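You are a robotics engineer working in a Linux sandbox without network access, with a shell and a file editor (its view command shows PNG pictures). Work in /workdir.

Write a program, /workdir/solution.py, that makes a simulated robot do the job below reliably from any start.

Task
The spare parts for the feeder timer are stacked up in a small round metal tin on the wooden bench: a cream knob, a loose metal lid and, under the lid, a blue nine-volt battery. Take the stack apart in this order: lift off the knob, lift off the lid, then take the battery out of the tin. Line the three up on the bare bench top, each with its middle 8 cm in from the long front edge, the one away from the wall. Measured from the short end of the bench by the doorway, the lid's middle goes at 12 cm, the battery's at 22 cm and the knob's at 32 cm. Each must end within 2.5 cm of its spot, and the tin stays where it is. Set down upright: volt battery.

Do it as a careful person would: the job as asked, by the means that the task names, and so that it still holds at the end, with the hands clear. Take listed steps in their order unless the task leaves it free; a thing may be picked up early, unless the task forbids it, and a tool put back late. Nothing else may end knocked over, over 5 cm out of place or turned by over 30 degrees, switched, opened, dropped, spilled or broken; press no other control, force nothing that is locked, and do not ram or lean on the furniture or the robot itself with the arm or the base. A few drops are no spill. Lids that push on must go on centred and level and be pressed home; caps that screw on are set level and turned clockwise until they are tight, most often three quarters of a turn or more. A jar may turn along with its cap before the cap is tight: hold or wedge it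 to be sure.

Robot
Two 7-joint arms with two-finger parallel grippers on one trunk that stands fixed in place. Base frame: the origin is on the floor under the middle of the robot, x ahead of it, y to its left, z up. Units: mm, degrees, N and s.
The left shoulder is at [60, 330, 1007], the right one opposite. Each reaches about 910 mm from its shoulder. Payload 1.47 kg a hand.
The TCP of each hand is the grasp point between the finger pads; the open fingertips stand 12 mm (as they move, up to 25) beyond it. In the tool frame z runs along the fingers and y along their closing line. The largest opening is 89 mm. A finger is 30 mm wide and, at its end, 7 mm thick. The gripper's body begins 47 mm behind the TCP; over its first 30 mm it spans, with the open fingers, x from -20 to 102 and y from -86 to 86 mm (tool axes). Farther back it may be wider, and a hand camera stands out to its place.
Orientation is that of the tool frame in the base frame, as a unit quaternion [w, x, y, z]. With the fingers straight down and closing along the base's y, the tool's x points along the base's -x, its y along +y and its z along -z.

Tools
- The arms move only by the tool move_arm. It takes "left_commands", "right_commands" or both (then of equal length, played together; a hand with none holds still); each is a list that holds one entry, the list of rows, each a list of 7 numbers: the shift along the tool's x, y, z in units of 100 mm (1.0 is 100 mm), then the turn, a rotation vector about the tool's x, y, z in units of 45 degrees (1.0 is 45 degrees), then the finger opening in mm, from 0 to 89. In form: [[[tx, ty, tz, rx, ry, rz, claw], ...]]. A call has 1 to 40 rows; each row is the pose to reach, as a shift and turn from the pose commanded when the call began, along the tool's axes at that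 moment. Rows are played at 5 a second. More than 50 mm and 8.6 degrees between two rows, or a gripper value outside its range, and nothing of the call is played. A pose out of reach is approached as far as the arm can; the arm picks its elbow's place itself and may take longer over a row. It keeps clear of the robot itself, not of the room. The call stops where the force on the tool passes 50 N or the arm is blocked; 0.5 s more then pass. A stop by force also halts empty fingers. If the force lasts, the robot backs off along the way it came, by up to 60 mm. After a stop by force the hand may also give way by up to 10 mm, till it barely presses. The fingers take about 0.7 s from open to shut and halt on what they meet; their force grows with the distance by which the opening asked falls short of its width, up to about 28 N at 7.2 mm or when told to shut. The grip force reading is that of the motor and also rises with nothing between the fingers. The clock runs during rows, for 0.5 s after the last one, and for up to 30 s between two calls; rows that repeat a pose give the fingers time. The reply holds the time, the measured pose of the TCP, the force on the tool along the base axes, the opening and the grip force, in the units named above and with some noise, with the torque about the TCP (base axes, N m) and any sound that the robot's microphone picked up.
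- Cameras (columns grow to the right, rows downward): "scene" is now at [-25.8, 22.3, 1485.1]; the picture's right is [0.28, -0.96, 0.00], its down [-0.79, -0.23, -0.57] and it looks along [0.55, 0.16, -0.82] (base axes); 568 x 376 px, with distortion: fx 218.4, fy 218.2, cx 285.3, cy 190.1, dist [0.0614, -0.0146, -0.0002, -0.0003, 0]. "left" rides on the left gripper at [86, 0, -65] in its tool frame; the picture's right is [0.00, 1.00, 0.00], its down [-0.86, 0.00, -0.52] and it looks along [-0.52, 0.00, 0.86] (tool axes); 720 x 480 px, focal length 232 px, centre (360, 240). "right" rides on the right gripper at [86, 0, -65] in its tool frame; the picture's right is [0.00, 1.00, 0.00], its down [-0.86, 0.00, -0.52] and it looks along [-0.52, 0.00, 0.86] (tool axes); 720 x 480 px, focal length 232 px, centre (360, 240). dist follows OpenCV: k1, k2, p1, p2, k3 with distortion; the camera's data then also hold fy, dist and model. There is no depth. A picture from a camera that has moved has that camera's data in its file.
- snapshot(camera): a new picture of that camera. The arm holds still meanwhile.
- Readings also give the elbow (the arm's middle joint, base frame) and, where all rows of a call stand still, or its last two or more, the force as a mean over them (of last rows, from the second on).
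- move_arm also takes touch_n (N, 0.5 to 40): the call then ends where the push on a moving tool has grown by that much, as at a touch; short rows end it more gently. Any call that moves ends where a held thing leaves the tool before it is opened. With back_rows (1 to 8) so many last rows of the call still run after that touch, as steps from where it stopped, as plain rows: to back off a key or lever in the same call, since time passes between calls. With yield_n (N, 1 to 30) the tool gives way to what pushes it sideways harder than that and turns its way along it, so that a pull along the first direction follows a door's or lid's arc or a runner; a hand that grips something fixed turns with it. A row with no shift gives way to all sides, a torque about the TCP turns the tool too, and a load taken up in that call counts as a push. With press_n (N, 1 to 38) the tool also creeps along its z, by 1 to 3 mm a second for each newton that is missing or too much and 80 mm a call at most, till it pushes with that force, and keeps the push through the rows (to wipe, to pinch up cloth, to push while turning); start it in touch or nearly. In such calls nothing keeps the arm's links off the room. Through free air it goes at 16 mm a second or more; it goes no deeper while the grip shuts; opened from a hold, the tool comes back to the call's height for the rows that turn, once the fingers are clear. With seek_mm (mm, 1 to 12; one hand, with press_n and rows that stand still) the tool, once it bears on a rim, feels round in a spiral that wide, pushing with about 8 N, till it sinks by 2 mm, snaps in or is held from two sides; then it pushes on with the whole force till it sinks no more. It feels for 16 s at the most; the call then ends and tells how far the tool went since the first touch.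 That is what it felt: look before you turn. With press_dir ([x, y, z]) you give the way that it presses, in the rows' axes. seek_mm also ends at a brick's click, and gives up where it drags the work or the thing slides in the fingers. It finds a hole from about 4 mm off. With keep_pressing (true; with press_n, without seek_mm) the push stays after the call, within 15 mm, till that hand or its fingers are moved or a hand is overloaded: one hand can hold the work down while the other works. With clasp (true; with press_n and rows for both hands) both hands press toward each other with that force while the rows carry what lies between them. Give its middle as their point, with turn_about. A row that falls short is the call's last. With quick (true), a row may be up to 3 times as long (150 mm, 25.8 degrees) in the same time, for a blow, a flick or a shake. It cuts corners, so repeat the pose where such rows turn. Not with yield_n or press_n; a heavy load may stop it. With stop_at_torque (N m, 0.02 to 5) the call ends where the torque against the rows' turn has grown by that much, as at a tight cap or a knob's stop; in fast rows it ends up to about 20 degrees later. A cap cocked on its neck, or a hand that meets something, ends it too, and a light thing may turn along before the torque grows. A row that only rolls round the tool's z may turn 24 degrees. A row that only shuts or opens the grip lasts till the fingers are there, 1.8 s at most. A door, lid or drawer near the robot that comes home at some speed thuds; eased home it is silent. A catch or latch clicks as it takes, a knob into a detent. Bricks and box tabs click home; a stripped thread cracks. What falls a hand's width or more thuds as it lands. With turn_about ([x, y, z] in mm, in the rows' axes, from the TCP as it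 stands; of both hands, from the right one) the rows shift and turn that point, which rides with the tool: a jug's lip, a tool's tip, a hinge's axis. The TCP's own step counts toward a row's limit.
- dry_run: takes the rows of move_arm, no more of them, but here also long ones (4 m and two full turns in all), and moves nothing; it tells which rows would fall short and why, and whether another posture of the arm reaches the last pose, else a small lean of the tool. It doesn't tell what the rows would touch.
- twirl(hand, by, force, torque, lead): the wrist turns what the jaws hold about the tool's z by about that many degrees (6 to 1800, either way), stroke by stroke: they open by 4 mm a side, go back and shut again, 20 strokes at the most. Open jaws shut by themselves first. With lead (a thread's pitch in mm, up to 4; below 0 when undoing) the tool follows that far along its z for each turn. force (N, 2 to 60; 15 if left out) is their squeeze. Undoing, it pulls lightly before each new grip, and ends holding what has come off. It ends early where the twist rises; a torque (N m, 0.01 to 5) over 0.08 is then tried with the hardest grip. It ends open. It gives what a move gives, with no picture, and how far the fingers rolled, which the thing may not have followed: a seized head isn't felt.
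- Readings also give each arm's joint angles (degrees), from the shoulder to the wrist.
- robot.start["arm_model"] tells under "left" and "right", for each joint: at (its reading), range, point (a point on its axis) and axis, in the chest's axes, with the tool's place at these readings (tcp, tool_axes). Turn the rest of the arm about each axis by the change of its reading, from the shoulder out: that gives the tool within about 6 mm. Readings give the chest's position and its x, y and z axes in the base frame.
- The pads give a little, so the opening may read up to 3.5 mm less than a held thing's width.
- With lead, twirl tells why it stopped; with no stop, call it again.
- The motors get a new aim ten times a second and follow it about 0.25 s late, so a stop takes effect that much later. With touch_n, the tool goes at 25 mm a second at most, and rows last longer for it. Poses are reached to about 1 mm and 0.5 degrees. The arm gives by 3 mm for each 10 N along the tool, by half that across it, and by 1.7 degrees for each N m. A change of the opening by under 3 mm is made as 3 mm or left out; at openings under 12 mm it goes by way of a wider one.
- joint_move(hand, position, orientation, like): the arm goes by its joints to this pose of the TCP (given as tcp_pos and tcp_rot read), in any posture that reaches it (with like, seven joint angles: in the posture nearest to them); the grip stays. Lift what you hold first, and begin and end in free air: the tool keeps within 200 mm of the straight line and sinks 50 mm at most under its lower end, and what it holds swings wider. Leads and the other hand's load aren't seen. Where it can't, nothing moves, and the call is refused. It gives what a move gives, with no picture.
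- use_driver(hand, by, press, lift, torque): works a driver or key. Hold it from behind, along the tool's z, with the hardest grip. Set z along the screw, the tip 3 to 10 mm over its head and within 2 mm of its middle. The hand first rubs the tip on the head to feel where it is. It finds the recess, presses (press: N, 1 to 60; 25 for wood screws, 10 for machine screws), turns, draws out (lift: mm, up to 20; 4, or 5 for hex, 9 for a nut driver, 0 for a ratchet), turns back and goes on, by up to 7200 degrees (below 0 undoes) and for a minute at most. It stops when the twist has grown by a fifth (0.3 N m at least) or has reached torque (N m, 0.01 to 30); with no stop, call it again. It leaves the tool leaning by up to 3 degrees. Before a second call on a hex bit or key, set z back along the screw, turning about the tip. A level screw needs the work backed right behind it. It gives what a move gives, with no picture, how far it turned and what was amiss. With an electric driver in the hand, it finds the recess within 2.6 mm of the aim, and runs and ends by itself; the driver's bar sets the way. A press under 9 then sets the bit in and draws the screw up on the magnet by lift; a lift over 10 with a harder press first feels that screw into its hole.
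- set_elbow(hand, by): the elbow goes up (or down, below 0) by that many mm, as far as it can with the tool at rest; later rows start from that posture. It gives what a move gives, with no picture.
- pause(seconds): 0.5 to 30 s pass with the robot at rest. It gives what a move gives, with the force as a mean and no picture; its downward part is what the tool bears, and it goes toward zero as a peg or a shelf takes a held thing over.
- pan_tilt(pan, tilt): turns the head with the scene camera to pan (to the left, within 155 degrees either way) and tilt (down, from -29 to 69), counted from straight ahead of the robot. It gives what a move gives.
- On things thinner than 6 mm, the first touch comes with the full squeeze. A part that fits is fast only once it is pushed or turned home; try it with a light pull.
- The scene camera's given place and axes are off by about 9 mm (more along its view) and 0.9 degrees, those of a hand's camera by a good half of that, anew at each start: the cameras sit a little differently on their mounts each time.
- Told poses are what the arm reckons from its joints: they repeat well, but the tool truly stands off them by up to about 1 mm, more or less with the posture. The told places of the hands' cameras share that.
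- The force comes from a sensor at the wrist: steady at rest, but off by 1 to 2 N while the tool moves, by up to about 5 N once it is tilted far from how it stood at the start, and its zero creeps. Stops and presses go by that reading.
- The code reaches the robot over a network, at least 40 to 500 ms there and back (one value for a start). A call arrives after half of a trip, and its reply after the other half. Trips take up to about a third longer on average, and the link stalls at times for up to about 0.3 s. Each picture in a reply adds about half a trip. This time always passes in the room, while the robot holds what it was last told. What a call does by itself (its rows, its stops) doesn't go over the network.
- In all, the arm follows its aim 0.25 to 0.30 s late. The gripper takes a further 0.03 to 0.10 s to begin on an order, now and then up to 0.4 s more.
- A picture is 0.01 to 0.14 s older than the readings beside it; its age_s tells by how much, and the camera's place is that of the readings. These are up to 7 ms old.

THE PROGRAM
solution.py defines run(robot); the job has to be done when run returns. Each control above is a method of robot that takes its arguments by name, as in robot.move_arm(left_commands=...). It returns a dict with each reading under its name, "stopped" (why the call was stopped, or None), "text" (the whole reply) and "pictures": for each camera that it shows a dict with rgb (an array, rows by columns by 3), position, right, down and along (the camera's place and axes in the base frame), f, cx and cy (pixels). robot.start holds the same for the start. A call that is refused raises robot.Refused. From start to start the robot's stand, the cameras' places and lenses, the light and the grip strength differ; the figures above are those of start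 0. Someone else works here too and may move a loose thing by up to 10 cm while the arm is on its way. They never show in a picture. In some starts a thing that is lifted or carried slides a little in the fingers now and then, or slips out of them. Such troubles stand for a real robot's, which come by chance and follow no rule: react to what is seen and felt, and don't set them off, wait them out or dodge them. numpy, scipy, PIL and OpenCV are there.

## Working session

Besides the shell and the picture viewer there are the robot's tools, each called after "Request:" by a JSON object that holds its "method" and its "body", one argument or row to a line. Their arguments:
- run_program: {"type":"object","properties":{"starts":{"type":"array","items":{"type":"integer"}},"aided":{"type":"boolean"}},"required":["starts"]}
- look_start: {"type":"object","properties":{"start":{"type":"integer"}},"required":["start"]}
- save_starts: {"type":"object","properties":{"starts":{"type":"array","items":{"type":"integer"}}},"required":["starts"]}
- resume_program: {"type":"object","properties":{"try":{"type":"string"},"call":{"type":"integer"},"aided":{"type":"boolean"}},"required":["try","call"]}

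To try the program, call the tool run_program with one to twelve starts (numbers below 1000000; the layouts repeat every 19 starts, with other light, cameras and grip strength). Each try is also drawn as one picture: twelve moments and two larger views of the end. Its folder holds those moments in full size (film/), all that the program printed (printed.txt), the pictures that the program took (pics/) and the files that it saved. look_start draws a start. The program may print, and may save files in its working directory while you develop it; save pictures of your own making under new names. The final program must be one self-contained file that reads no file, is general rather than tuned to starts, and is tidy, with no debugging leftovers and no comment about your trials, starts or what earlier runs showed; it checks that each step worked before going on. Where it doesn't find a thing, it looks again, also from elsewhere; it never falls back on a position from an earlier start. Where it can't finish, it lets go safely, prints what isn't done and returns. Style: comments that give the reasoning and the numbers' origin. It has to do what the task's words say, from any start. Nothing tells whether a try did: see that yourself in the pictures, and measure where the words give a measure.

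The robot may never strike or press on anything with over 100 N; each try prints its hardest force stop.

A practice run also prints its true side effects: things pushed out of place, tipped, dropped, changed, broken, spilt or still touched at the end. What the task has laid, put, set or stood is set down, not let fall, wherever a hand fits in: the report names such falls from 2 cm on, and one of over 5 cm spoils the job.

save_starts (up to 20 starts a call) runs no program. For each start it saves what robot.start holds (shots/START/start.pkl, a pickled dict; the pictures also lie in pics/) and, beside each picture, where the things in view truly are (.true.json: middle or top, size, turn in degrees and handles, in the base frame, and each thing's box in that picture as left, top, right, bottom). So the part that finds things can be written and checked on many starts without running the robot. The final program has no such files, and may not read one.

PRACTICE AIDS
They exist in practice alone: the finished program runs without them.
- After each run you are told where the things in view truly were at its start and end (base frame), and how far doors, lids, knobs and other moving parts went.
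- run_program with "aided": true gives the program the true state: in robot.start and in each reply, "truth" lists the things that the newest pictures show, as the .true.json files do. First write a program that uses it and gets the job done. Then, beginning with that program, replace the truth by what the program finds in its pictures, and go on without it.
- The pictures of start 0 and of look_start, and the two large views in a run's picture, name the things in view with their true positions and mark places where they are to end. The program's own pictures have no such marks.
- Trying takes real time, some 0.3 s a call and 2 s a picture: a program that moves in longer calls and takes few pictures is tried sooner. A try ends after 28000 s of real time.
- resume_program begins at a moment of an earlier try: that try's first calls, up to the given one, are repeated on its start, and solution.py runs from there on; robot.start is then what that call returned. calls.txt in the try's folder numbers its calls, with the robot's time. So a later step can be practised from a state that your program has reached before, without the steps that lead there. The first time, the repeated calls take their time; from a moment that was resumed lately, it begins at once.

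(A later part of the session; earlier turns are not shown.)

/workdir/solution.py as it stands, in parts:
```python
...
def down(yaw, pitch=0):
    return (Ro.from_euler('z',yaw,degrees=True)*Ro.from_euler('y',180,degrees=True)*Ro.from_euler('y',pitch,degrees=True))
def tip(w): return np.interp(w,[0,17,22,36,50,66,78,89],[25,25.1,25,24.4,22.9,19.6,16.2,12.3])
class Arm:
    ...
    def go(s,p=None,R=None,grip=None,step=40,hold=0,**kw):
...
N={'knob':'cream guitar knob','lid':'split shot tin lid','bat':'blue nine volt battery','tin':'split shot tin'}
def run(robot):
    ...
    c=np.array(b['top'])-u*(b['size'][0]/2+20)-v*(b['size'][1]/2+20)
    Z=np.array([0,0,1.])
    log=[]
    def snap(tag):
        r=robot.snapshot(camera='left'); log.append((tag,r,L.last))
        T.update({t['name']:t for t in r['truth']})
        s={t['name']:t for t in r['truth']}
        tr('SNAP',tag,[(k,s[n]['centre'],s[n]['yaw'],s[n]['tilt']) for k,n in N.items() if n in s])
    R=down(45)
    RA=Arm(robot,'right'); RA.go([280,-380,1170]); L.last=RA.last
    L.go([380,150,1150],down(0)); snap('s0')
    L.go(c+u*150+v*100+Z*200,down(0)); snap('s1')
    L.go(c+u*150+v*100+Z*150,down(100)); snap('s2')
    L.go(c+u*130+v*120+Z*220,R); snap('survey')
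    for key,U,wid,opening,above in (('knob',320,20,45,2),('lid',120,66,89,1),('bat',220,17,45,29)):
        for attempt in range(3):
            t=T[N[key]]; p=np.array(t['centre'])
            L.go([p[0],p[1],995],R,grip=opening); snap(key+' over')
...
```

View /workdir/v/a.png

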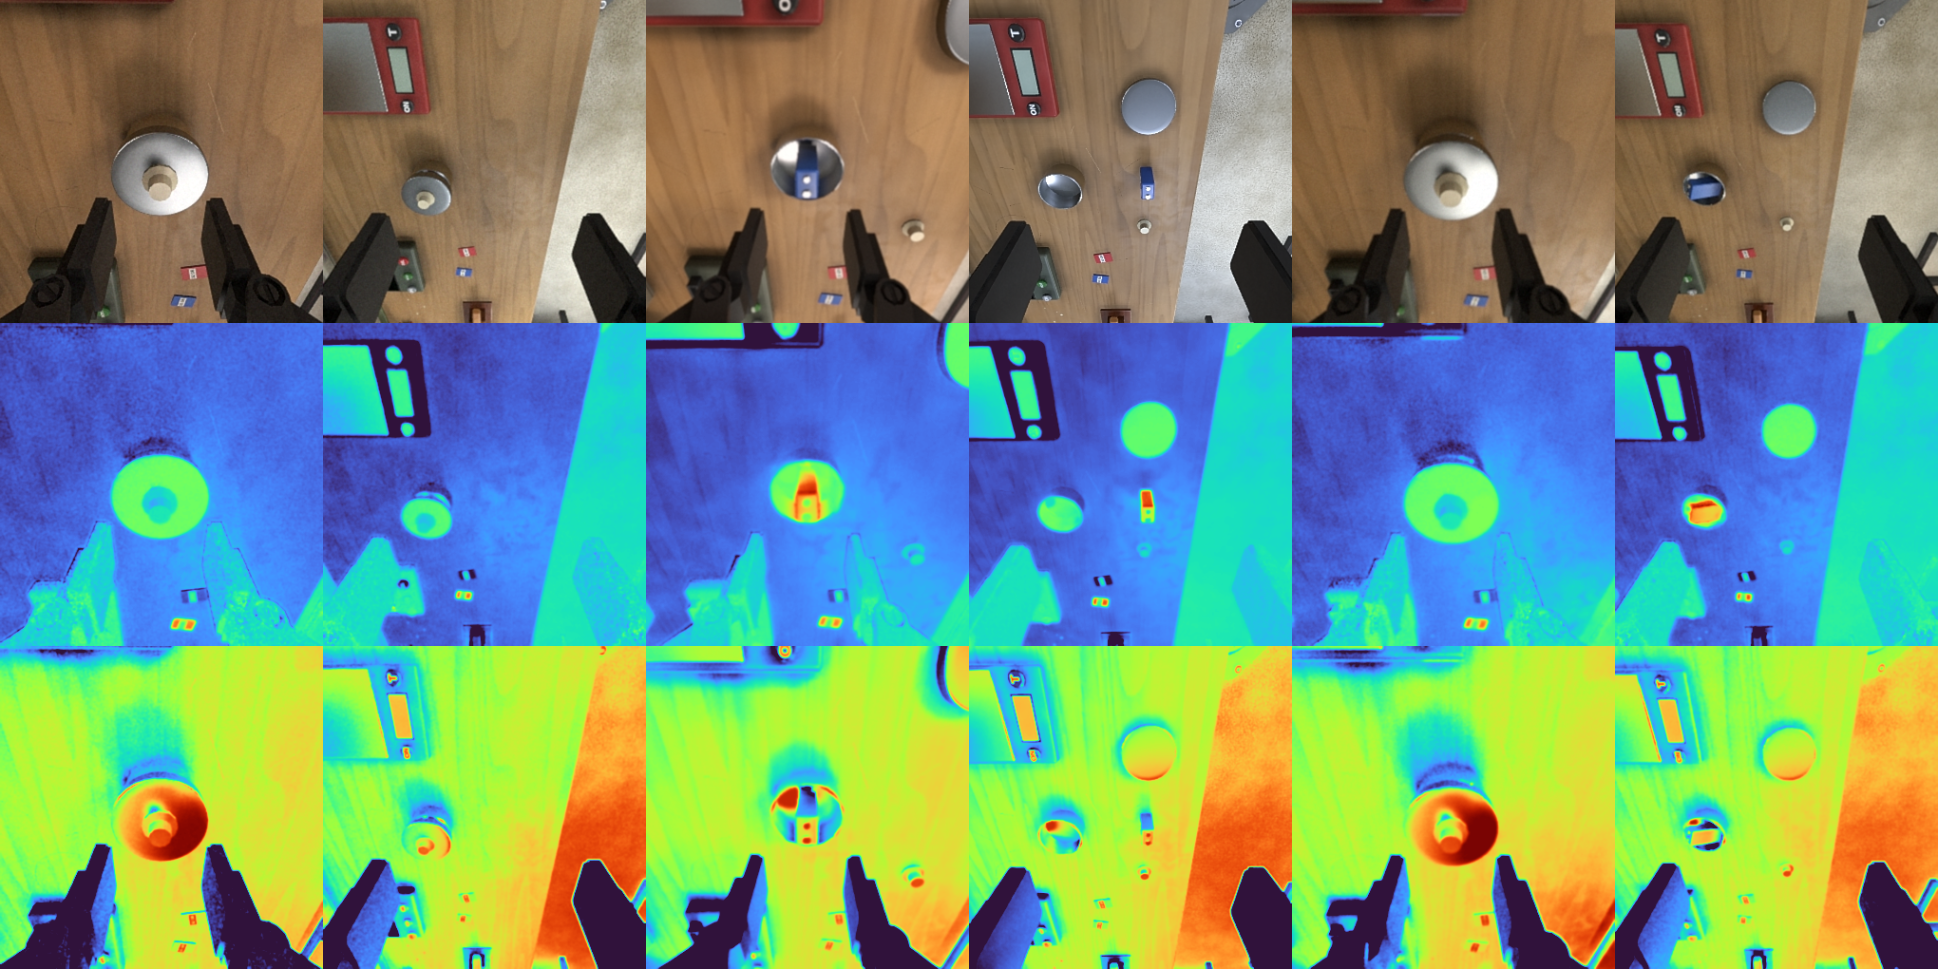

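```bash
cd /workdir; cp solution.py aided1.py; python3 - <<'E'
s=open('aided1.py').read()
head=s[:s.index("    R=down(45)\n")]
body='''
    rng=np.random.default_rng(int(robot.start['left_tcp_pos'][2]*10))
    RA=Arm(robot,'right'); RA.go([280,-380,1170]); L.last=RA.last
    L.go([400,190,1150],down(0),grip=89); snap('f0')
    L.go([400,0,1150],down(0),grip=45); snap('f1')
    def cam(p,yaw,d,h,tag):
        a=np.radians(yaw); q=np.array([p[0],p[1],880+h])+(86-d)*np.array([np.cos(a),np.sin(a),0])
        L.go(q,down(yaw),grip=89); snap(tag)
    def overview(tag):
        L.go(np.r_[L.cp[:2],max(L.cp[2],990)])
        cam(c+u*90+v*110,45,0,200,tag+'0'); cam(c+u*250+v*50,0,0,200,tag+'1'); cam(c+u*250+v*230,135,0,200,tag+'2')
    def close(key,tag):
        p=T[N[key]]['centre']
        cam(p,135,45,105,tag+'0'); cam(p,75,45,105,tag+'1'); cam(p,15,80,105,tag+'2')
    overview('o'); close('knob','stack')
    R=down(45)
    for key,wid,opening,above in (('knob',20,30,1),('lid',66,89,1),('bat',17,30,29)):
        t=T[N[key]]; p=np.array(t['centre'])
        L.go([p[0],p[1],995],R,grip=opening)
        if key!='knob': snap(key+' over'); t=T[N[key]]
        if t['tilt']>5 or np.linalg.norm(np.array(t['centre'])-p)>3: continue
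        p[2]=t['foot_top_z'][0]+above+tip(wid)
        L.go(p,step=12,hold=1); L.go(grip=0,hold=3)
        a=rng.uniform(0,6.3); d=np.array([np.cos(a),np.sin(a),0])
        if key=='knob':
            L.go(p+Z*10); L.go(p+Z*10+u*rng.uniform(0,70)-v*rng.uniform(60,90),down(rng.uniform(0,150),rng.uniform(-30,30)))
        elif key=='lid':
            L.go(p+Z*18); L.go(p+Z*18+(-u*.7-v*.7)*rng.choice([35,50,100,100,100]),down(rng.uniform(20,120),rng.uniform(-10,10)))
        else:
            if rng.random()<.6: L.go(p+Z*20); L.go(p+Z*20,down(rng.uniform(0,150),rng.uniform(-28,28)))
            else: L.go(p+Z*34); L.go(p+Z*34-v*rng.uniform(20,70),down(rng.uniform(0,150),rng.uniform(-25,25)))
        if key=='bat': snap('held')
        L.go(grip=min(89,wid+20),hold=3); L.go(np.r_[L.cp[:2],995])
    overview('e')
    for key in('knob','lid','bat'): close(key,key)
    print([(k,T[n]['centre'],T[n]['tilt']) for k,n in N.items()])
    pickle.dump(log,open('log.pkl','wb'))
'''
open('solution.py','w').write(head+body)
E
cp solution.py collect.py
```

```text
(no output)
```

Request:
{"method": "run_program", "body": {
  "starts": [14,15,16,17,18,19,20,21,22,23,24,25],
  "aided": true
}}

```text
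start 14: the program ran to its end; ended at 100 s after 67 calls; force stops 0; side effects: guitar parts cabinet item tipped; guitar parts cabinet item on the floor; line tin lid was dropped, not set down; guitar parts cabinet item was dropped, not set down; picture: runs/005_start14/film.png
truly, at the start (base frame, mm): cream guitar knob middle [587.0, 21.0, 939.0], turned 45.0 degrees; archery bench top [1075.0, 339.0, 880.0], turned 45.0 degrees; split shot tin lid middle [587.0, 21.0, 925.0], turned 45.0 degrees; blue nine volt battery middle [587.0, 21.0, 906.0], turned 45.0 degrees; split shot tin middle [587.0, 21.0, 895.0], turned 45.0 degrees; grain scale tare button middle [464.0, -120.0, 902.0], slid to -0.0 (shut 0.0, open 3.0); grain scale power button middle [516.0, -68.0, 902.0], slid to -0.0 (shut 0.0, open 3.0); grain scale middle [523.0, -127.0, 889.0], turned -135.0 degrees; feeder run time dial middle [623.0, -192.0, 915.0], turned to 0.0 degrees (shut 0.0, open 180.0); feeder spinner plate middle [700.0, -219.0, 997.0], turned to 0.0 degrees (shut 0.0, open 360.0); game feeder timer test button middle [678.0, -141.0, 910.0], slid to -0.0 (shut 0.0, open 3.0); game feeder timer middle [700.0, -219.0, 930.0], turned -135.0 degrees; orange trail tape roll middle [735.0, -254.0, 1312.0], turned -134.0 degrees; red memory card middle [678.0, 175.0, 881.0], turned -125.0 degrees
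truly, at the end (base frame, mm): archery bench top [1075.0, 339.0, 880.0], turned 45.0 degrees; split shot tin lid middle [484.0, 15.0, 886.0], turned 48.0 degrees; blue nine volt battery middle [527.0, 66.0, 902.0], turned 23.0 degrees; split shot tin middle [587.0, 21.0, 895.0], turned 45.0 degrees; grain scale power button middle [516.0, -68.0, 902.0], slid to -0.0 (shut 0.0, open 3.0); red memory card middle [678.0, 175.0, 881.0], turned -125.0 degrees; grain scale tare button middle [464.0, -120.0, 902.0], slid to -0.0 (shut 0.0, open 3.0); grain scale middle [523.0, -127.0, 889.0], turned -135.0 degrees; card viewer erase button middle [753.0, 88.0, 908.0], slid to -0.0 (shut 0.0, open 3.0); game feeder timer test button middle [678.0, -141.0, 910.0], slid to -0.0 (shut 0.0, open 3.0); blue memory card middle [730.0, 213.0, 881.0], turned -145.0 degrees; card viewer next button middle [785.0, 120.0, 908.0], slid to -0.0 (shut 0.0, open 3.0); feeder run time dial middle [623.0, -192.0, 915.0], turned to 0.0 degrees (shut 0.0, open 180.0); card viewer middle [806.0, 99.0, 898.0], turned -135.0 degrees; card viewer power button middle [817.0, 152.0, 908.0], slid to -0.0 (shut 0.0, open 3.0); feeder spinner plate middle [700.0, -219.0, 997.0], turned to 0.0 degrees (shut 0.0, open 360.0)
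truly, parts that move: grain scale tare button slides from 0 (shut) to 3 (open) mm: -0 at the start, -0 to -0 on the way, -0 at the end; grain scale power button slides from 0 (shut) to 3 (open) mm: -0 at the start, -0 to -0 on the way, -0 at the end; feeder run time dial turns from 0 (shut) to 180 (open) degrees: 0 at the start, 0 to 0 on the way, 0 at the end; feeder spinner plate turns from 0 (shut) to 360 (open) degrees: 0 at the start, 0 to 0 on the way, 0 at the end; game feeder timer test button slides from 0 (shut) to 3 (open) mm: -0 at the start, -0 to -0 on the way, -0 at the end; card viewer erase button slides from 0 (shut) to 3 (open) mm: -0 at the start, -0 to -0 on the way, -0 at the end; card viewer next button slides from 0 (shut) to 3 (open) mm: -0 at the start, -0 to -0 on the way, -0 at the end; card viewer power button slides from 0 (shut) to 3 (open) mm: -0 at the start, -0 to -0 on the way, -0 at the end
[('knob', [-218.0, 585.0, 9.0], 111), ('lid', [484.0, 15.0, 886.0], 0), ('bat', [527.0, 66.0, 902.0], 0), ('tin', [587.0, 21.0, 895.0], 0)]

start 15: the program ran to its end; ended at 93 s after 67 calls; force stops 0; side effects: nine volt tipped; guitar parts cabinet item was dropped, not set down; picture: runs/005_start15/film.png
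truly, at the start (base frame, mm): cream guitar knob middle [622.0, -14.0, 939.0], turned 45.0 degrees; archery bench top [1110.0, 304.0, 880.0], turned 45.0 degrees; split shot tin lid middle [622.0, -14.0, 925.0], turned 45.0 degrees; split shot tin middle [622.0, -14.0, 895.0], turned 45.0 degrees; grain scale tare button middle [499.0, -156.0, 902.0], slid to -0.0 (shut 0.0, open 3.0); grain scale power button middle [552.0, -103.0, 902.0], slid to -0.0 (shut 0.0, open 3.0); grain scale middle [559.0, -163.0, 889.0], turned -135.0 degrees; feeder run time dial middle [659.0, -228.0, 915.0], turned to 0.0 degrees (shut 0.0, open 180.0); feeder spinner plate middle [735.0, -255.0, 997.0], turned to 0.0 degrees (shut 0.0, open 360.0); game feeder timer test button middle [713.0, -176.0, 910.0], slid to -0.0 (shut 0.0, open 3.0)
truly, at the end (base frame, mm): cream guitar knob middle [549.0, 38.0, 887.0], turned 162.0 degrees; split shot tin lid middle [522.0, -5.0, 886.0], turned 85.0 degrees; blue nine volt battery middle [570.0, -19.0, 893.0], turned -130.0 degrees; split shot tin middle [622.0, -14.0, 895.0], turned 45.0 degrees; grain scale power button middle [552.0, -103.0, 902.0], slid to -0.0 (shut 0.0, open 3.0); grain scale middle [559.0, -163.0, 889.0], turned -135.0 degrees; grain scale tare button middle [499.0, -156.0, 902.0], slid to -0.0 (shut 0.0, open 3.0); game feeder timer test button middle [713.0, -176.0, 910.0], slid to -0.0 (shut 0.0, open 3.0); red memory card middle [713.0, 139.0, 881.0], turned -125.0 degrees; feeder run time dial middle [659.0, -228.0, 915.0], turned to 0.0 degrees (shut 0.0, open 180.0); card viewer erase button middle [788.0, 53.0, 908.0], slid to -0.0 (shut 0.0, open 3.0); card viewer next button middle [820.0, 85.0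, 908.0], slid to -0.0 (shut 0.0, open 3.0); feeder spinner plate middle [735.0, -255.0, 997.0], turned to 0.0 degrees (shut 0.0, open 360.0); game feeder timer middle [735.0, -255.0, 930.0], turned -135.0 degrees; blue memory card middle [766.0, 178.0, 881.0], turned -145.0 degrees; card viewer middle [841.0, 63.0, 898.0], turned -135.0 degrees
truly, parts that move: grain scale tare button slides from 0 (shut) to 3 (open) mm: -0 at the start, -0 to -0 on the way, -0 at the end; grain scale power button slides from 0 (shut) to 3 (open) mm: -0 at the start, -0 to -0 on the way, -0 at the end; feeder run time dial turns from 0 (shut) to 180 (open) degrees: 0 at the start, 0 to 0 on the way, 0 at the end; feeder spinner plate turns from 0 (shut) to 360 (open) degrees: 0 at the start, 0 to 0 on the way, 0 at the end; game feeder timer test button slides from 0 (shut) to 3 (open) mm: -0 at the start, -0 to -0 on the way, -0 at the end; card viewer erase button slides from 0 (shut) to 3 (open) mm: -0 at the start, -0 to -0 on the way, -0 at the end; card viewer next button slides from 0 (shut) to 3 (open) mm: -0 at the start, -0 to -0 on the way, -0 at the end; card viewer power button slides from 0 (shut) to 3 (open) mm: -0 at the start, -0 to -0 on the way, -0 at the end
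[('knob', [549.0, 38.0, 887.0], 0), ('lid', [522.0, -5.0, 886.0], 0), ('bat', [570.0, -19.0, 893.0], 90), ('tin', [622.0, -14.0, 895.0], 0)]

start 16: the program ran to its end; ended at 109 s after 67 calls; force stops 0; side effects: guitar parts cabinet item tipped; guitar parts cabinet item was dropped, not set down; picture: runs/005_start16/film.png
truly, at the start (base frame, mm): cream guitar knob middle [552.0, -14.0, 939.0], turned 45.0 degrees; archery bench top [1040.0, 304.0, 880.0], turned 45.0 degrees; split shot tin lid middle [552.0, -14.0, 925.0], turned 45.0 degrees; blue nine volt battery middle [552.0, -14.0, 906.0], turned 45.0 degrees; split shot tin middle [552.0, -14.0, 895.0], turned 45.0 degrees; grain scale tare button middle [428.0, -156.0, 902.0], slid to -0.0 (shut 0.0, open 3.0); grain scale power button middle [481.0, -103.0, 902.0], slid to -0.0 (shut 0.0, open 3.0); grain scale middle [488.0, -163.0, 889.0], turned -135.0 degrees; feeder run time dial middle [588.0, -228.0, 915.0], turned to 0.0 degrees (shut 0.0, open 180.0); feeder spinner plate middle [665.0, -255.0, 997.0], turned to 0.0 degrees (shut 0.0, open 360.0); game feeder timer test button middle [643.0, -176.0, 910.0], slid to -0.0 (shut 0.0, open 3.0); red memory card middle [642.0, 139.0, 881.0], turned -125.0 degrees; game feeder timer middle [665.0, -255.0, 930.0], turned -135.0 degrees; blue memory card middle [695.0, 178.0, 881.0], turned -145.0 degrees; card viewer erase button middle [718.0, 53.0, 908.0], slid to -0.0 (shut 0.0, open 3.0)
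truly, at the end (base frame, mm): cream guitar knob middle [507.0, 177.0, 889.0], turned 51.0 degrees; split shot tin lid middle [451.0, -17.0, 886.0], turned 72.0 degrees; blue nine volt battery middle [548.0, -22.0, 906.0], turned 58.0 degrees; split shot tin middle [552.0, -14.0, 895.0], turned 45.0 degrees; grain scale power button middle [481.0, -103.0, 902.0], slid to -0.0 (shut 0.0, open 3.0); grain scale middle [488.0, -163.0, 889.0], turned -135.0 degrees; game feeder timer test button middle [643.0, -176.0, 910.0], slid to -0.0 (shut 0.0, open 3.0); card viewer erase button middle [718.0, 53.0, 908.0], slid to -0.0 (shut 0.0, open 3.0); grain scale tare button middle [428.0, -156.0, 902.0], slid to -0.0 (shut 0.0, open 3.0); red memory card middle [642.0, 139.0, 881.0], turned -125.0 degrees; feeder run time dial middle [588.0, -228.0, 915.0], turned to 0.0 degrees (shut 0.0, open 180.0); card viewer next button middle [750.0, 85.0, 908.0], slid to -0.0 (shut 0.0, open 3.0); card viewer middle [771.0, 63.0, 898.0], turned -135.0 degrees; feeder spinner plate middle [665.0, -255.0, 997.0], turned to 0.0 degrees (shut 0.0, open 360.0); blue memory card middle [695.0, 178.0, 881.0], turned -145.0 degrees; game feeder timer middle [665.0, -255.0, 930.0], turned -135.0 degrees
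truly, parts that move: grain scale tare button slides from 0 (shut) to 3 (open) mm: -0 at the start, -0 to -0 on the way, -0 at the end; grain scale power button slides from 0 (shut) to 3 (open) mm: -0 at the start, -0 to -0 on the way, -0 at the end; feeder run time dial turns from 0 (shut) to 180 (open) degrees: 0 at the start, 0 to 0 on the way, 0 at the end; feeder spinner plate turns from 0 (shut) to 360 (open) degrees: 0 at the start, 0 to 0 on the way, 0 at the end; game feeder timer test button slides from 0 (shut) to 3 (open) mm: -0 at the start, -0 to -0 on the way, -0 at the end; card viewer erase button slides from 0 (shut) to 3 (open) mm: -0 at the start, -0 to -0 on the way, -0 at the end; card viewer next button slides from 0 (shut) to 3 (open) mm: -0 at the start, -0 to -0 on the way, -0 at the end; card viewer power button slides from 0 (shut) to 3 (open) mm: -0 at the start, -0 to -0 on the way, -0 at the end
62.4 stopped in row 1 (left hand): the held thing left the tool; the commanded pose is now the measured one
[('knob', [507.0, 177.0, 889.0], 111), ('lid', [451.0, -17.0, 886.0], 0), ('bat', [548.0, -22.0, 906.0], 0), ('tin', [552.0, -14.0, 895.0], 0)]

start 17: the program ran to its end; ended at 111 s after 67 calls; force stops 0; side effects: nine volt tipped; guitar parts cabinet item tipped; guitar parts cabinet item was dropped, not set down; line tin lid was dropped, not set down; picture: runs/005_start17/film.png
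truly, at the start (base frame, mm): cream guitar knob middle [587.0, 21.0, 939.0], turned 45.0 degrees; archery bench top [1075.0, 339.0, 880.0], turned 45.0 degrees; split shot tin lid middle [587.0, 21.0, 925.0], turned 45.0 degrees; blue nine volt battery middle [587.0, 21.0, 906.0], turned 45.0 degrees; split shot tin middle [587.0, 21.0, 895.0], turned 45.0 degrees; grain scale tare button middle [464.0, -120.0, 902.0], slid to -0.0 (shut 0.0, open 3.0); grain scale power button middle [516.0, -68.0, 902.0], slid to -0.0 (shut 0.0, open 3.0); grain scale middle [523.0, -127.0, 889.0], turned -135.0 degrees; feeder run time dial middle [623.0, -192.0, 915.0], turned to 0.0 degrees (shut 0.0, open 180.0); feeder spinner plate middle [700.0, -219.0, 997.0], turned to 0.0 degrees (shut 0.0, open 360.0); game feeder timer test button middle [678.0, -141.0, 910.0], slid to -0.0 (shut 0.0, open 3.0); game feeder timer middle [700.0, -219.0, 930.0], turned -135.0 degrees; red memory card middle [678.0, 175.0, 881.0], turned -125.0 degrees
truly, at the end (base frame, mm): cream guitar knob middle [558.0, 87.0, 887.0], turned -44.0 degrees; split shot tin lid middle [510.0, -6.0, 886.0], turned -164.0 degrees; blue nine volt battery middle [595.0, 20.0, 910.0], turned 112.0 degrees; split shot tin middle [587.0, 21.0, 895.0], turned 46.0 degrees; grain scale power button middle [516.0, -68.0, 902.0], slid to -0.0 (shut 0.0, open 3.0); card viewer erase button middle [753.0, 88.0, 908.0], slid to -0.0 (shut 0.0, open 3.0); grain scale middle [523.0, -127.0, 889.0], turned -135.0 degrees; game feeder timer test button middle [678.0, -141.0, 910.0], slid to -0.0 (shut 0.0, open 3.0); red memory card middle [678.0, 175.0, 881.0], turned -125.0 degrees; grain scale tare button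 middle [464.0, -120.0, 902.0], slid to -0.0 (shut 0.0, open 3.0); card viewer next button middle [785.0, 120.0, 908.0], slid to -0.0 (shut 0.0, open 3.0); feeder run time dial middle [623.0, -192.0, 915.0], turned to 0.0 degrees (shut 0.0, open 180.0); card viewer middle [806.0, 99.0, 898.0], turned -135.0 degrees; blue memory card middle [730.0, 213.0, 881.0], turned -145.0 degrees; feeder spinner plate middle [700.0, -219.0, 997.0], turned to 0.0 degrees (shut 0.0, open 360.0); card viewer power button middle [817.0, 152.0, 908.0], slid to -0.0 (shut 0.0, open 3.0)
truly, parts that move: grain scale tare button slides from 0 (shut) to 3 (open) mm: -0 at the start, -0 to -0 on the way, -0 at the end; grain scale power button slides from 0 (shut) to 3 (open) mm: -0 at the start, -0 to -0 on the way, -0 at the end; feeder run time dial turns from 0 (shut) to 180 (open) degrees: 0 at the start, 0 to 0 on the way, 0 at the end; feeder spinner plate turns from 0 (shut) to 360 (open) degrees: 0 at the start, 0 to 0 on the way, 0 at the end; game feeder timer test button slides from 0 (shut) to 3 (open) mm: -0 at the start, -0 to -0 on the way, -0 at the end; card viewer erase button slides from 0 (shut) to 3 (open) mm: -0 at the start, -0 to -0 on the way, -0 at the end; card viewer next button slides from 0 (shut) to 3 (open) mm: -0 at the start, -0 to -0 on the way, -0 at the end; card viewer power button slides from 0 (shut) to 3 (open) mm: -0 at the start, -0 to -0 on the way, -0 at the end
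[('knob', [558.0, 87.0, 887.0], 180), ('lid', [510.0, -6.0, 886.0], 180), ('bat', [595.0, 20.0, 910.0], 41), ('tin', [587.0, 21.0, 895.0], 0)]

start 18: the program ran to its end; ended at 102 s after 67 calls; force stops 0; side effects: nine volt tipped; guitar parts cabinet item tipped; line tin lid was dropped, not set down; guitar parts cabinet item was dropped, not set down; picture: runs/005_start18/film.png
truly, at the start (base frame, mm): cream guitar knob middle [622.0, -14.0, 939.0], turned 45.0 degrees; archery bench top [1110.0, 304.0, 880.0], turned 45.0 degrees; split shot tin lid middle [622.0, -14.0, 925.0], turned 45.0 degrees; blue nine volt battery middle [622.0, -14.0, 906.0], turned 45.0 degrees; split shot tin middle [622.0, -14.0, 895.0], turned 45.0 degrees; grain scale tare button middle [499.0, -156.0, 902.0], slid to -0.0 (shut 0.0, open 3.0); grain scale power button middle [552.0, -103.0, 902.0], slid to -0.0 (shut 0.0, open 3.0); grain scale middle [559.0, -163.0, 889.0], turned -135.0 degrees; feeder run time dial middle [659.0, -228.0, 915.0], turned to 0.0 degrees (shut 0.0, open 180.0); feeder spinner plate middle [735.0, -255.0, 997.0], turned to 0.0 degrees (shut 0.0, open 360.0); game feeder timer test button middle [713.0, -176.0, 910.0], slid to -0.0 (shut 0.0, open 3.0); game feeder timer middle [735.0, -255.0, 930.0], turned -135.0 degrees; red memory card middle [713.0, 139.0, 881.0], turned -125.0 degrees
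truly, at the end (base frame, mm): cream guitar knob middle [607.0, 96.0, 889.0], turned 138.0 degrees; split shot tin lid middle [518.0, -6.0, 886.0], turned 119.0 degrees; blue nine volt battery middle [553.0, 40.0, 893.0], turned -32.0 degrees; split shot tin middle [622.0, -14.0, 895.0], turned 45.0 degrees; grain scale power button middle [552.0, -103.0, 902.0], slid to -0.0 (shut 0.0, open 3.0); red memory card middle [713.0, 139.0, 881.0], turned -125.0 degrees; grain scale tare button middle [499.0, -156.0, 902.0], slid to -0.0 (shut 0.0, open 3.0); grain scale middle [559.0, -163.0, 889.0], turned -135.0 degrees; card viewer erase button middle [788.0, 53.0, 908.0], slid to -0.0 (shut 0.0, open 3.0); blue memory card middle [766.0, 178.0, 881.0], turned -145.0 degrees; card viewer next button middle [820.0, 85.0, 908.0], slid to -0.0 (shut 0.0, open 3.0); game feeder timer test button middle [713.0, -176.0, 910.0], slid to -0.0 (shut 0.0, open 3.0); feeder run time dial middle [659.0, -228.0, 915.0], turned to 0.0 degrees (shut 0.0, open 180.0); card viewer middle [841.0, 63.0, 898.0], turned -135.0 degrees; card viewer power button middle [852.0, 116.0, 908.0], slid to -0.0 (shut 0.0, open 3.0); feeder spinner plate middle [735.0, -255.0, 997.0], turned to 0.0 degrees (shut 0.0, open 360.0)
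truly, parts that move: grain scale tare button slides from 0 (shut) to 3 (open) mm: -0 at the start, -0 to -0 on the way, -0 at the end; grain scale power button slides from 0 (shut) to 3 (open) mm: -0 at the start, -0 to -0 on the way, -0 at the end; feeder run time dial turns from 0 (shut) to 180 (open) degrees: 0 at the start, 0 to 0 on the way, 0 at the end; feeder spinner plate turns from 0 (shut) to 360 (open) degrees: 0 at the start, 0 to 0 on the way, 0 at the end; game feeder timer test button slides from 0 (shut) to 3 (open) mm: -0 at the start, -0 to -0 on the way, -0 at the end; card viewer erase button slides from 0 (shut) to 3 (open) mm: -0 at the start, -0 to -0 on the way, -0 at the end; card viewer next button slides from 0 (shut) to 3 (open) mm: -0 at the start, -0 to -0 on the way, -0 at the end; card viewer power button slides from 0 (shut) to 3 (open) mm: -0 at the start, -0 to -0 on the way, -0 at the end
[('knob', [607.0, 96.0, 889.0], 111), ('lid', [518.0, -6.0, 886.0], 0), ('bat', [553.0, 40.0, 893.0], 90), ('tin', [622.0, -14.0, 895.0], 0)]

start 19: the program ran to its end; ended at 91 s after 67 calls; force stops 0; side effects: nine volt tipped; guitar parts cabinet item tipped; guitar parts cabinet item was dropped, not set down; picture: runs/005_start19/film.png
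truly, at the start (base frame, mm): cream guitar knob middle [658.0, 21.0, 939.0], turned 45.0 degrees; archery bench top [1146.0, 339.0, 880.0], turned 45.0 degrees; split shot tin lid middle [658.0, 21.0, 925.0], turned 45.0 degrees; blue nine volt battery middle [658.0, 21.0, 906.0], turned 45.0 degrees; split shot tin middle [658.0, 21.0, 895.0], turned 45.0 degrees; grain scale tare button middle [535.0, -120.0, 902.0], slid to -0.0 (shut 0.0, open 3.0); grain scale power button middle [587.0, -68.0, 902.0], slid to -0.0 (shut 0.0, open 3.0); grain scale middle [594.0, -127.0, 889.0], turned -135.0 degrees; feeder run time dial middle [694.0, -192.0, 915.0], turned to 0.0 degrees (shut 0.0, open 180.0); feeder spinner plate middle [771.0, -219.0, 997.0], turned to 0.0 degrees (shut 0.0, open 360.0)
truly, at the end (base frame, mm): cream guitar knob middle [553.0, 101.0, 889.0], turned -149.0 degrees; split shot tin lid middle [556.0, 18.0, 886.0], turned 38.0 degrees; blue nine volt battery middle [653.0, 18.0, 908.0], turned 55.0 degrees; split shot tin middle [654.0, 15.0, 895.0], turned 41.0 degrees; grain scale power button middle [587.0, -68.0, 902.0], slid to -0.0 (shut 0.0, open 3.0); grain scale middle [594.0, -127.0, 889.0], turned -135.0 degrees; card viewer erase button middle [824.0, 88.0, 908.0], slid to -0.0 (shut 0.0, open 3.0); game feeder timer test button middle [749.0, -141.0, 910.0], slid to -0.0 (shut 0.0, open 3.0); grain scale tare button middle [535.0, -120.0, 902.0], slid to -0.0 (shut 0.0, open 3.0); red memory card middle [749.0, 175.0, 881.0], turned -125.0 degrees; feeder run time dial middle [694.0, -192.0, 915.0], turned to 0.0 degrees (shut 0.0, open 180.0); card viewer next button middle [856.0, 120.0, 908.0], slid to -0.0 (shut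 0.0, open 3.0); card viewer middle [877.0, 99.0, 898.0], turned -135.0 degrees; blue memory card middle [801.0, 213.0, 881.0], turned -145.0 degrees; feeder spinner plate middle [771.0, -219.0, 997.0], turned to 0.0 degrees (shut 0.0, open 360.0); game feeder timer middle [771.0, -219.0, 930.0], turned -135.0 degrees
truly, parts that move: grain scale tare button slides from 0 (shut) to 3 (open) mm: -0 at the start, -0 to -0 on the way, -0 at the end; grain scale power button slides from 0 (shut) to 3 (open) mm: -0 at the start, -0 to -0 on the way, -0 at the end; feeder run time dial turns from 0 (shut) to 180 (open) degrees: 0 at the start, 0 to 0 on the way, 0 at the end; feeder spinner plate turns from 0 (shut) to 360 (open) degrees: 0 at the start, 0 to 0 on the way, 0 at the end; game feeder timer test button slides from 0 (shut) to 3 (open) mm: -0 at the start, -0 to -0 on the way, -0 at the end; card viewer erase button slides from 0 (shut) to 3 (open) mm: -0 at the start, -0 to -0 on the way, -0 at the end; card viewer next button slides from 0 (shut) to 3 (open) mm: -0 at the start, -0 to -0 on the way, -0 at the end; card viewer power button slides from 0 (shut) to 3 (open) mm: -0 at the start, -0 to -0 on the way, -0 at the end
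[('knob', [553.0, 101.0, 889.0], 111), ('lid', [556.0, 18.0, 886.0], 0), ('bat', [653.0, 18.0, 908.0], 51), ('tin', [654.0, 15.0, 895.0], 0)]

start 20: the program ran to its end; ended at 86 s after 67 calls; force stops 0; side effects: guitar parts cabinet item tipped; picture: runs/005_start20/film.png
truly, at the start (base frame, mm): cream guitar knob middle [552.0, -14.0, 939.0], turned 45.0 degrees; archery bench top [1040.0, 304.0, 880.0], turned 45.0 degrees; split shot tin lid middle [552.0, -14.0, 925.0], turned 45.0 degrees; blue nine volt battery middle [552.0, -14.0, 906.0], turned 45.0 degrees; split shot tin middle [552.0, -14.0, 895.0], turned 45.0 degrees; grain scale tare button middle [428.0, -156.0, 902.0], slid to -0.0 (shut 0.0, open 3.0); grain scale power button middle [481.0, -103.0, 902.0], slid to -0.0 (shut 0.0, open 3.0); grain scale middle [488.0, -163.0, 889.0], turned -135.0 degrees; feeder run time dial middle [588.0, -228.0, 915.0], turned to 0.0 degrees (shut 0.0, open 180.0); feeder spinner plate middle [665.0, -255.0, 997.0], turned to 0.0 degrees (shut 0.0, open 360.0); game feeder timer test button middle [643.0, -176.0, 910.0], slid to -0.0 (shut 0.0, open 3.0); game feeder timer middle [665.0, -255.0, 930.0], turned -135.0 degrees; red memory card middle [642.0, 139.0, 881.0], turned -125.0 degrees; orange trail tape roll middle [700.0, -289.0, 1312.0], turned -134.0 degrees; blue memory card middle [695.0, 178.0, 881.0], turned -145.0 degrees
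truly, at the end (base frame, mm): cream guitar knob middle [497.0, 78.0, 887.0], turned 57.0 degrees; split shot tin lid middle [452.0, -20.0, 886.0], turned 81.0 degrees; blue nine volt battery middle [548.0, -5.0, 906.0], turned 101.0 degrees; split shot tin middle [550.0, -10.0, 895.0], turned 47.0 degrees; grain scale power button middle [481.0, -103.0, 902.0], slid to -0.0 (shut 0.0, open 3.0); card viewer erase button middle [718.0, 53.0, 908.0], slid to -0.0 (shut 0.0, open 3.0); red memory card middle [642.0, 139.0, 881.0], turned -125.0 degrees; grain scale middle [488.0, -163.0, 889.0], turned -135.0 degrees; game feeder timer test button middle [643.0, -176.0, 910.0], slid to -0.0 (shut 0.0, open 3.0); grain scale tare button middle [428.0, -156.0, 902.0], slid to -0.0 (shut 0.0, open 3.0); card viewer next button middle [750.0, 85.0, 908.0], slid to -0.0 (shut 0.0, open 3.0); feeder run time dial middle [588.0, -228.0, 915.0], turned to 0.0 degrees (shut 0.0, open 180.0); card viewer middle [771.0, 63.0, 898.0], turned -135.0 degrees; blue memory card middle [695.0, 178.0, 881.0], turned -145.0 degrees; card viewer power button middle [781.0, 117.0, 908.0], slid to -0.0 (shut 0.0, open 3.0); feeder spinner plate middle [665.0, -255.0, 997.0], turned to 0.0 degrees (shut 0.0, open 360.0)
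truly, parts that move: grain scale tare button slides from 0 (shut) to 3 (open) mm: -0 at the start, -0 to -0 on the way, -0 at the end; grain scale power button slides from 0 (shut) to 3 (open) mm: -0 at the start, -0 to -0 on the way, -0 at the end; feeder run time dial turns from 0 (shut) to 180 (open) degrees: 0 at the start, 0 to 0 on the way, 0 at the end; feeder spinner plate turns from 0 (shut) to 360 (open) degrees: 0 at the start, 0 to 0 on the way, 0 at the end; game feeder timer test button slides from 0 (shut) to 3 (open) mm: -0 at the start, -0 to -0 on the way, -0 at the end; card viewer erase button slides from 0 (shut) to 3 (open) mm: -0 at the start, -0 to -0 on the way, -0 at the end; card viewer next button slides from 0 (shut) to 3 (open) mm: -0 at the start, -0 to -0 on the way, -0 at the end; card viewer power button slides from 0 (shut) to 3 (open) mm: -0 at the start, -0 to -0 on the way, -0 at the end
[('knob', [497.0, 78.0, 887.0], 180), ('lid', [452.0, -20.0, 886.0], 0), ('bat', [548.0, -5.0, 906.0], 0), ('tin', [550.0, -10.0, 895.0], 0)]

start 21: the program ran to its end; ended at 105 s after 67 calls; force stops 0; side effects: guitar parts cabinet item tipped; picture: runs/005_start21/film.png
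truly, at the start (base frame, mm): cream guitar knob middle [587.0, 21.0, 939.0], turned 45.0 degrees; archery bench top [1075.0, 339.0, 880.0], turned 45.0 degrees; split shot tin lid middle [587.0, 21.0, 925.0], turned 45.0 degrees; blue nine volt battery middle [587.0, 21.0, 906.0], turned 45.0 degrees; split shot tin middle [587.0, 21.0, 895.0], turned 45.0 degrees; grain scale tare button middle [464.0, -120.0, 902.0], slid to -0.0 (shut 0.0, open 3.0); grain scale power button middle [516.0, -68.0, 902.0], slid to -0.0 (shut 0.0, open 3.0); grain scale middle [523.0, -127.0, 889.0], turned -135.0 degrees; feeder run time dial middle [623.0, -192.0, 915.0], turned to 0.0 degrees (shut 0.0, open 180.0); red memory card middle [678.0, 175.0, 881.0], turned -125.0 degrees; feeder spinner plate middle [700.0, -219.0, 997.0], turned to 0.0 degrees (shut 0.0, open 360.0); game feeder timer test button middle [678.0, -141.0, 910.0], slid to -0.0 (shut 0.0, open 3.0); blue memory card middle [730.0, 213.0, 881.0], turned -145.0 degrees; game feeder timer middle [700.0, -219.0, 930.0], turned -135.0 degrees; card viewer erase button middle [753.0, 88.0, 908.0], slid to -0.0 (shut 0.0, open 3.0)
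truly, at the end (base frame, mm): cream guitar knob middle [520.0, 97.0, 889.0], turned 47.0 degrees; split shot tin lid middle [487.0, 26.0, 886.0], turned 117.0 degrees; blue nine volt battery middle [598.0, 32.0, 906.0], turned 41.0 degrees; split shot tin middle [590.0, 25.0, 895.0], turned 45.0 degrees; grain scale power button middle [516.0, -68.0, 902.0], slid to -0.0 (shut 0.0, open 3.0); card viewer erase button middle [753.0, 88.0, 908.0], slid to -0.0 (shut 0.0, open 3.0); red memory card middle [678.0, 175.0, 881.0], turned -125.0 degrees; game feeder timer test button middle [678.0, -141.0, 910.0], slid to -0.0 (shut 0.0, open 3.0); grain scale middle [523.0, -127.0, 889.0], turned -135.0 degrees; card viewer next button middle [785.0, 120.0, 908.0], slid to -0.0 (shut 0.0, open 3.0); grain scale tare button middle [464.0, -120.0, 902.0], slid to -0.0 (shut 0.0, open 3.0); card viewer middle [806.0, 99.0, 898.0], turned -135.0 degrees; feeder run time dial middle [623.0, -192.0, 915.0], turned to 0.0 degrees (shut 0.0, open 180.0); blue memory card middle [730.0, 213.0, 881.0], turned -145.0 degrees; card viewer power button middle [817.0, 152.0, 908.0], slid to -0.0 (shut 0.0, open 3.0); feeder spinner plate middle [700.0, -219.0, 997.0], turned to 0.0 degrees (shut 0.0, open 360.0)
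truly, parts that move: grain scale tare button slides from 0 (shut) to 3 (open) mm: -0 at the start, -0 to -0 on the way, -0 at the end; grain scale power button slides from 0 (shut) to 3 (open) mm: -0 at the start, -0 to -0 on the way, -0 at the end; feeder run time dial turns from 0 (shut) to 180 (open) degrees: 0 at the start, 0 to 0 on the way, 0 at the end; feeder spinner plate turns from 0 (shut) to 360 (open) degrees: 0 at the start, 0 to 0 on the way, 0 at the end; game feeder timer test button slides from 0 (shut) to 3 (open) mm: -0 at the start, -0 to -0 on the way, -0 at the end; card viewer erase button slides from 0 (shut) to 3 (open) mm: -0 at the start, -0 to -0 on the way, -0 at the end; card viewer power button slides from 0 (shut) to 3 (open) mm: -0 at the start, -0 to -0 on the way, -0 at the end; box call paddle turns from 0 (shut) to 46 (open) degrees: 0 at the start, 0 to 0 on the way, 0 at the end
[('knob', [520.0, 97.0, 889.0], 111), ('lid', [487.0, 26.0, 886.0], 0), ('bat', [598.0, 32.0, 906.0], 0), ('tin', [590.0, 25.0, 895.0], 0)]

start 22: the program ran to its end; ended at 107 s after 67 calls; force stops 0; side effects: guitar parts cabinet item tipped; picture: runs/005_start22/film.png
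truly, at the start (base frame, mm): cream guitar knob middle [622.0, -14.0, 939.0], turned 45.0 degrees; archery bench top [1110.0, 304.0, 880.0], turned 45.0 degrees; split shot tin lid middle [622.0, -14.0, 925.0], turned 45.0 degrees; blue nine volt battery middle [622.0, -14.0, 906.0], turned 45.0 degrees; split shot tin middle [622.0, -14.0, 895.0], turned 45.0 degrees; grain scale tare button middle [499.0, -156.0, 902.0], slid to -0.0 (shut 0.0, open 3.0); grain scale power button middle [552.0, -103.0, 902.0], slid to -0.0 (shut 0.0, open 3.0); grain scale middle [559.0, -163.0, 889.0], turned -135.0 degrees; feeder run time dial middle [659.0, -228.0, 915.0], turned to 0.0 degrees (shut 0.0, open 180.0); feeder spinner plate middle [735.0, -255.0, 997.0], turned to 0.0 degrees (shut 0.0, open 360.0); game feeder timer test button middle [713.0, -176.0, 910.0], slid to -0.0 (shut 0.0, open 3.0); red memory card middle [713.0, 139.0, 881.0], turned -125.0 degrees
truly, at the end (base frame, mm): cream guitar knob middle [664.0, 65.0, 889.0], turned -40.0 degrees; archery bench top [1110.0, 304.0, 880.0], turned 45.0 degrees; split shot tin lid middle [585.0, 46.0, 886.0], turned 73.0 degrees; blue nine volt battery middle [638.0, -38.0, 906.0], turned 41.0 degrees; split shot tin middle [636.0, -35.0, 895.0], turned 41.0 degrees; grain scale power button middle [552.0, -103.0, 902.0], slid to -0.0 (shut 0.0, open 3.0); game feeder timer test button middle [713.0, -176.0, 910.0], slid to -0.0 (shut 0.0, open 3.0); grain scale middle [559.0, -163.0, 889.0], turned -135.0 degrees; card viewer erase button middle [788.0, 53.0, 908.0], slid to -0.0 (shut 0.0, open 3.0); feeder run time dial middle [659.0, -228.0, 915.0], turned to 0.0 degrees (shut 0.0, open 180.0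); red memory card middle [713.0, 139.0, 881.0], turned -125.0 degrees; card viewer next button middle [820.0, 85.0, 908.0], slid to -0.0 (shut 0.0, open 3.0); feeder spinner plate middle [735.0, -255.0, 997.0], turned to 0.0 degrees (shut 0.0, open 360.0); card viewer middle [841.0, 63.0, 898.0], turned -135.0 degrees; game feeder timer middle [735.0, -255.0, 930.0], turned -135.0 degrees; blue memory card middle [766.0, 178.0, 881.0], turned -145.0 degrees
truly, parts that move: grain scale tare button slides from 0 (shut) to 3 (open) mm: -0 at the start, -0 to -0 on the way, -0 at the end; grain scale power button slides from 0 (shut) to 3 (open) mm: -0 at the start, -0 to -0 on the way, -0 at the end; feeder run time dial turns from 0 (shut) to 180 (open) degrees: 0 at the start, 0 to 0 on the way, 0 at the end; feeder spinner plate turns from 0 (shut) to 360 (open) degrees: 0 at the start, 0 to 0 on the way, 0 at the end; game feeder timer test button slides from 0 (shut) to 3 (open) mm: -0 at the start, -0 to -0 on the way, -0 at the end; card viewer erase button slides from 0 (shut) to 3 (open) mm: -0 at the start, -0 to -0 on the way, -0 at the end; card viewer next button slides from 0 (shut) to 3 (open) mm: -0 at the start, -0 to -0 on the way, -0 at the end; card viewer power button slides from 0 (shut) to 3 (open) mm: -0 at the start, -0 to -0 on the way, -0 at the end
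[('knob', [664.0, 65.0, 889.0], 111), ('lid', [585.0, 46.0, 886.0], 0), ('bat', [638.0, -38.0, 906.0], 0), ('tin', [636.0, -35.0, 895.0], 0)]

start 23: the program ran to its end; ended at 100 s after 67 calls; force stops 0; side effects: nine volt tipped; guitar parts cabinet item tipped; guitar parts cabinet item was dropped, not set down; line tin lid was dropped, not set down; picture: runs/005_start23/film.png
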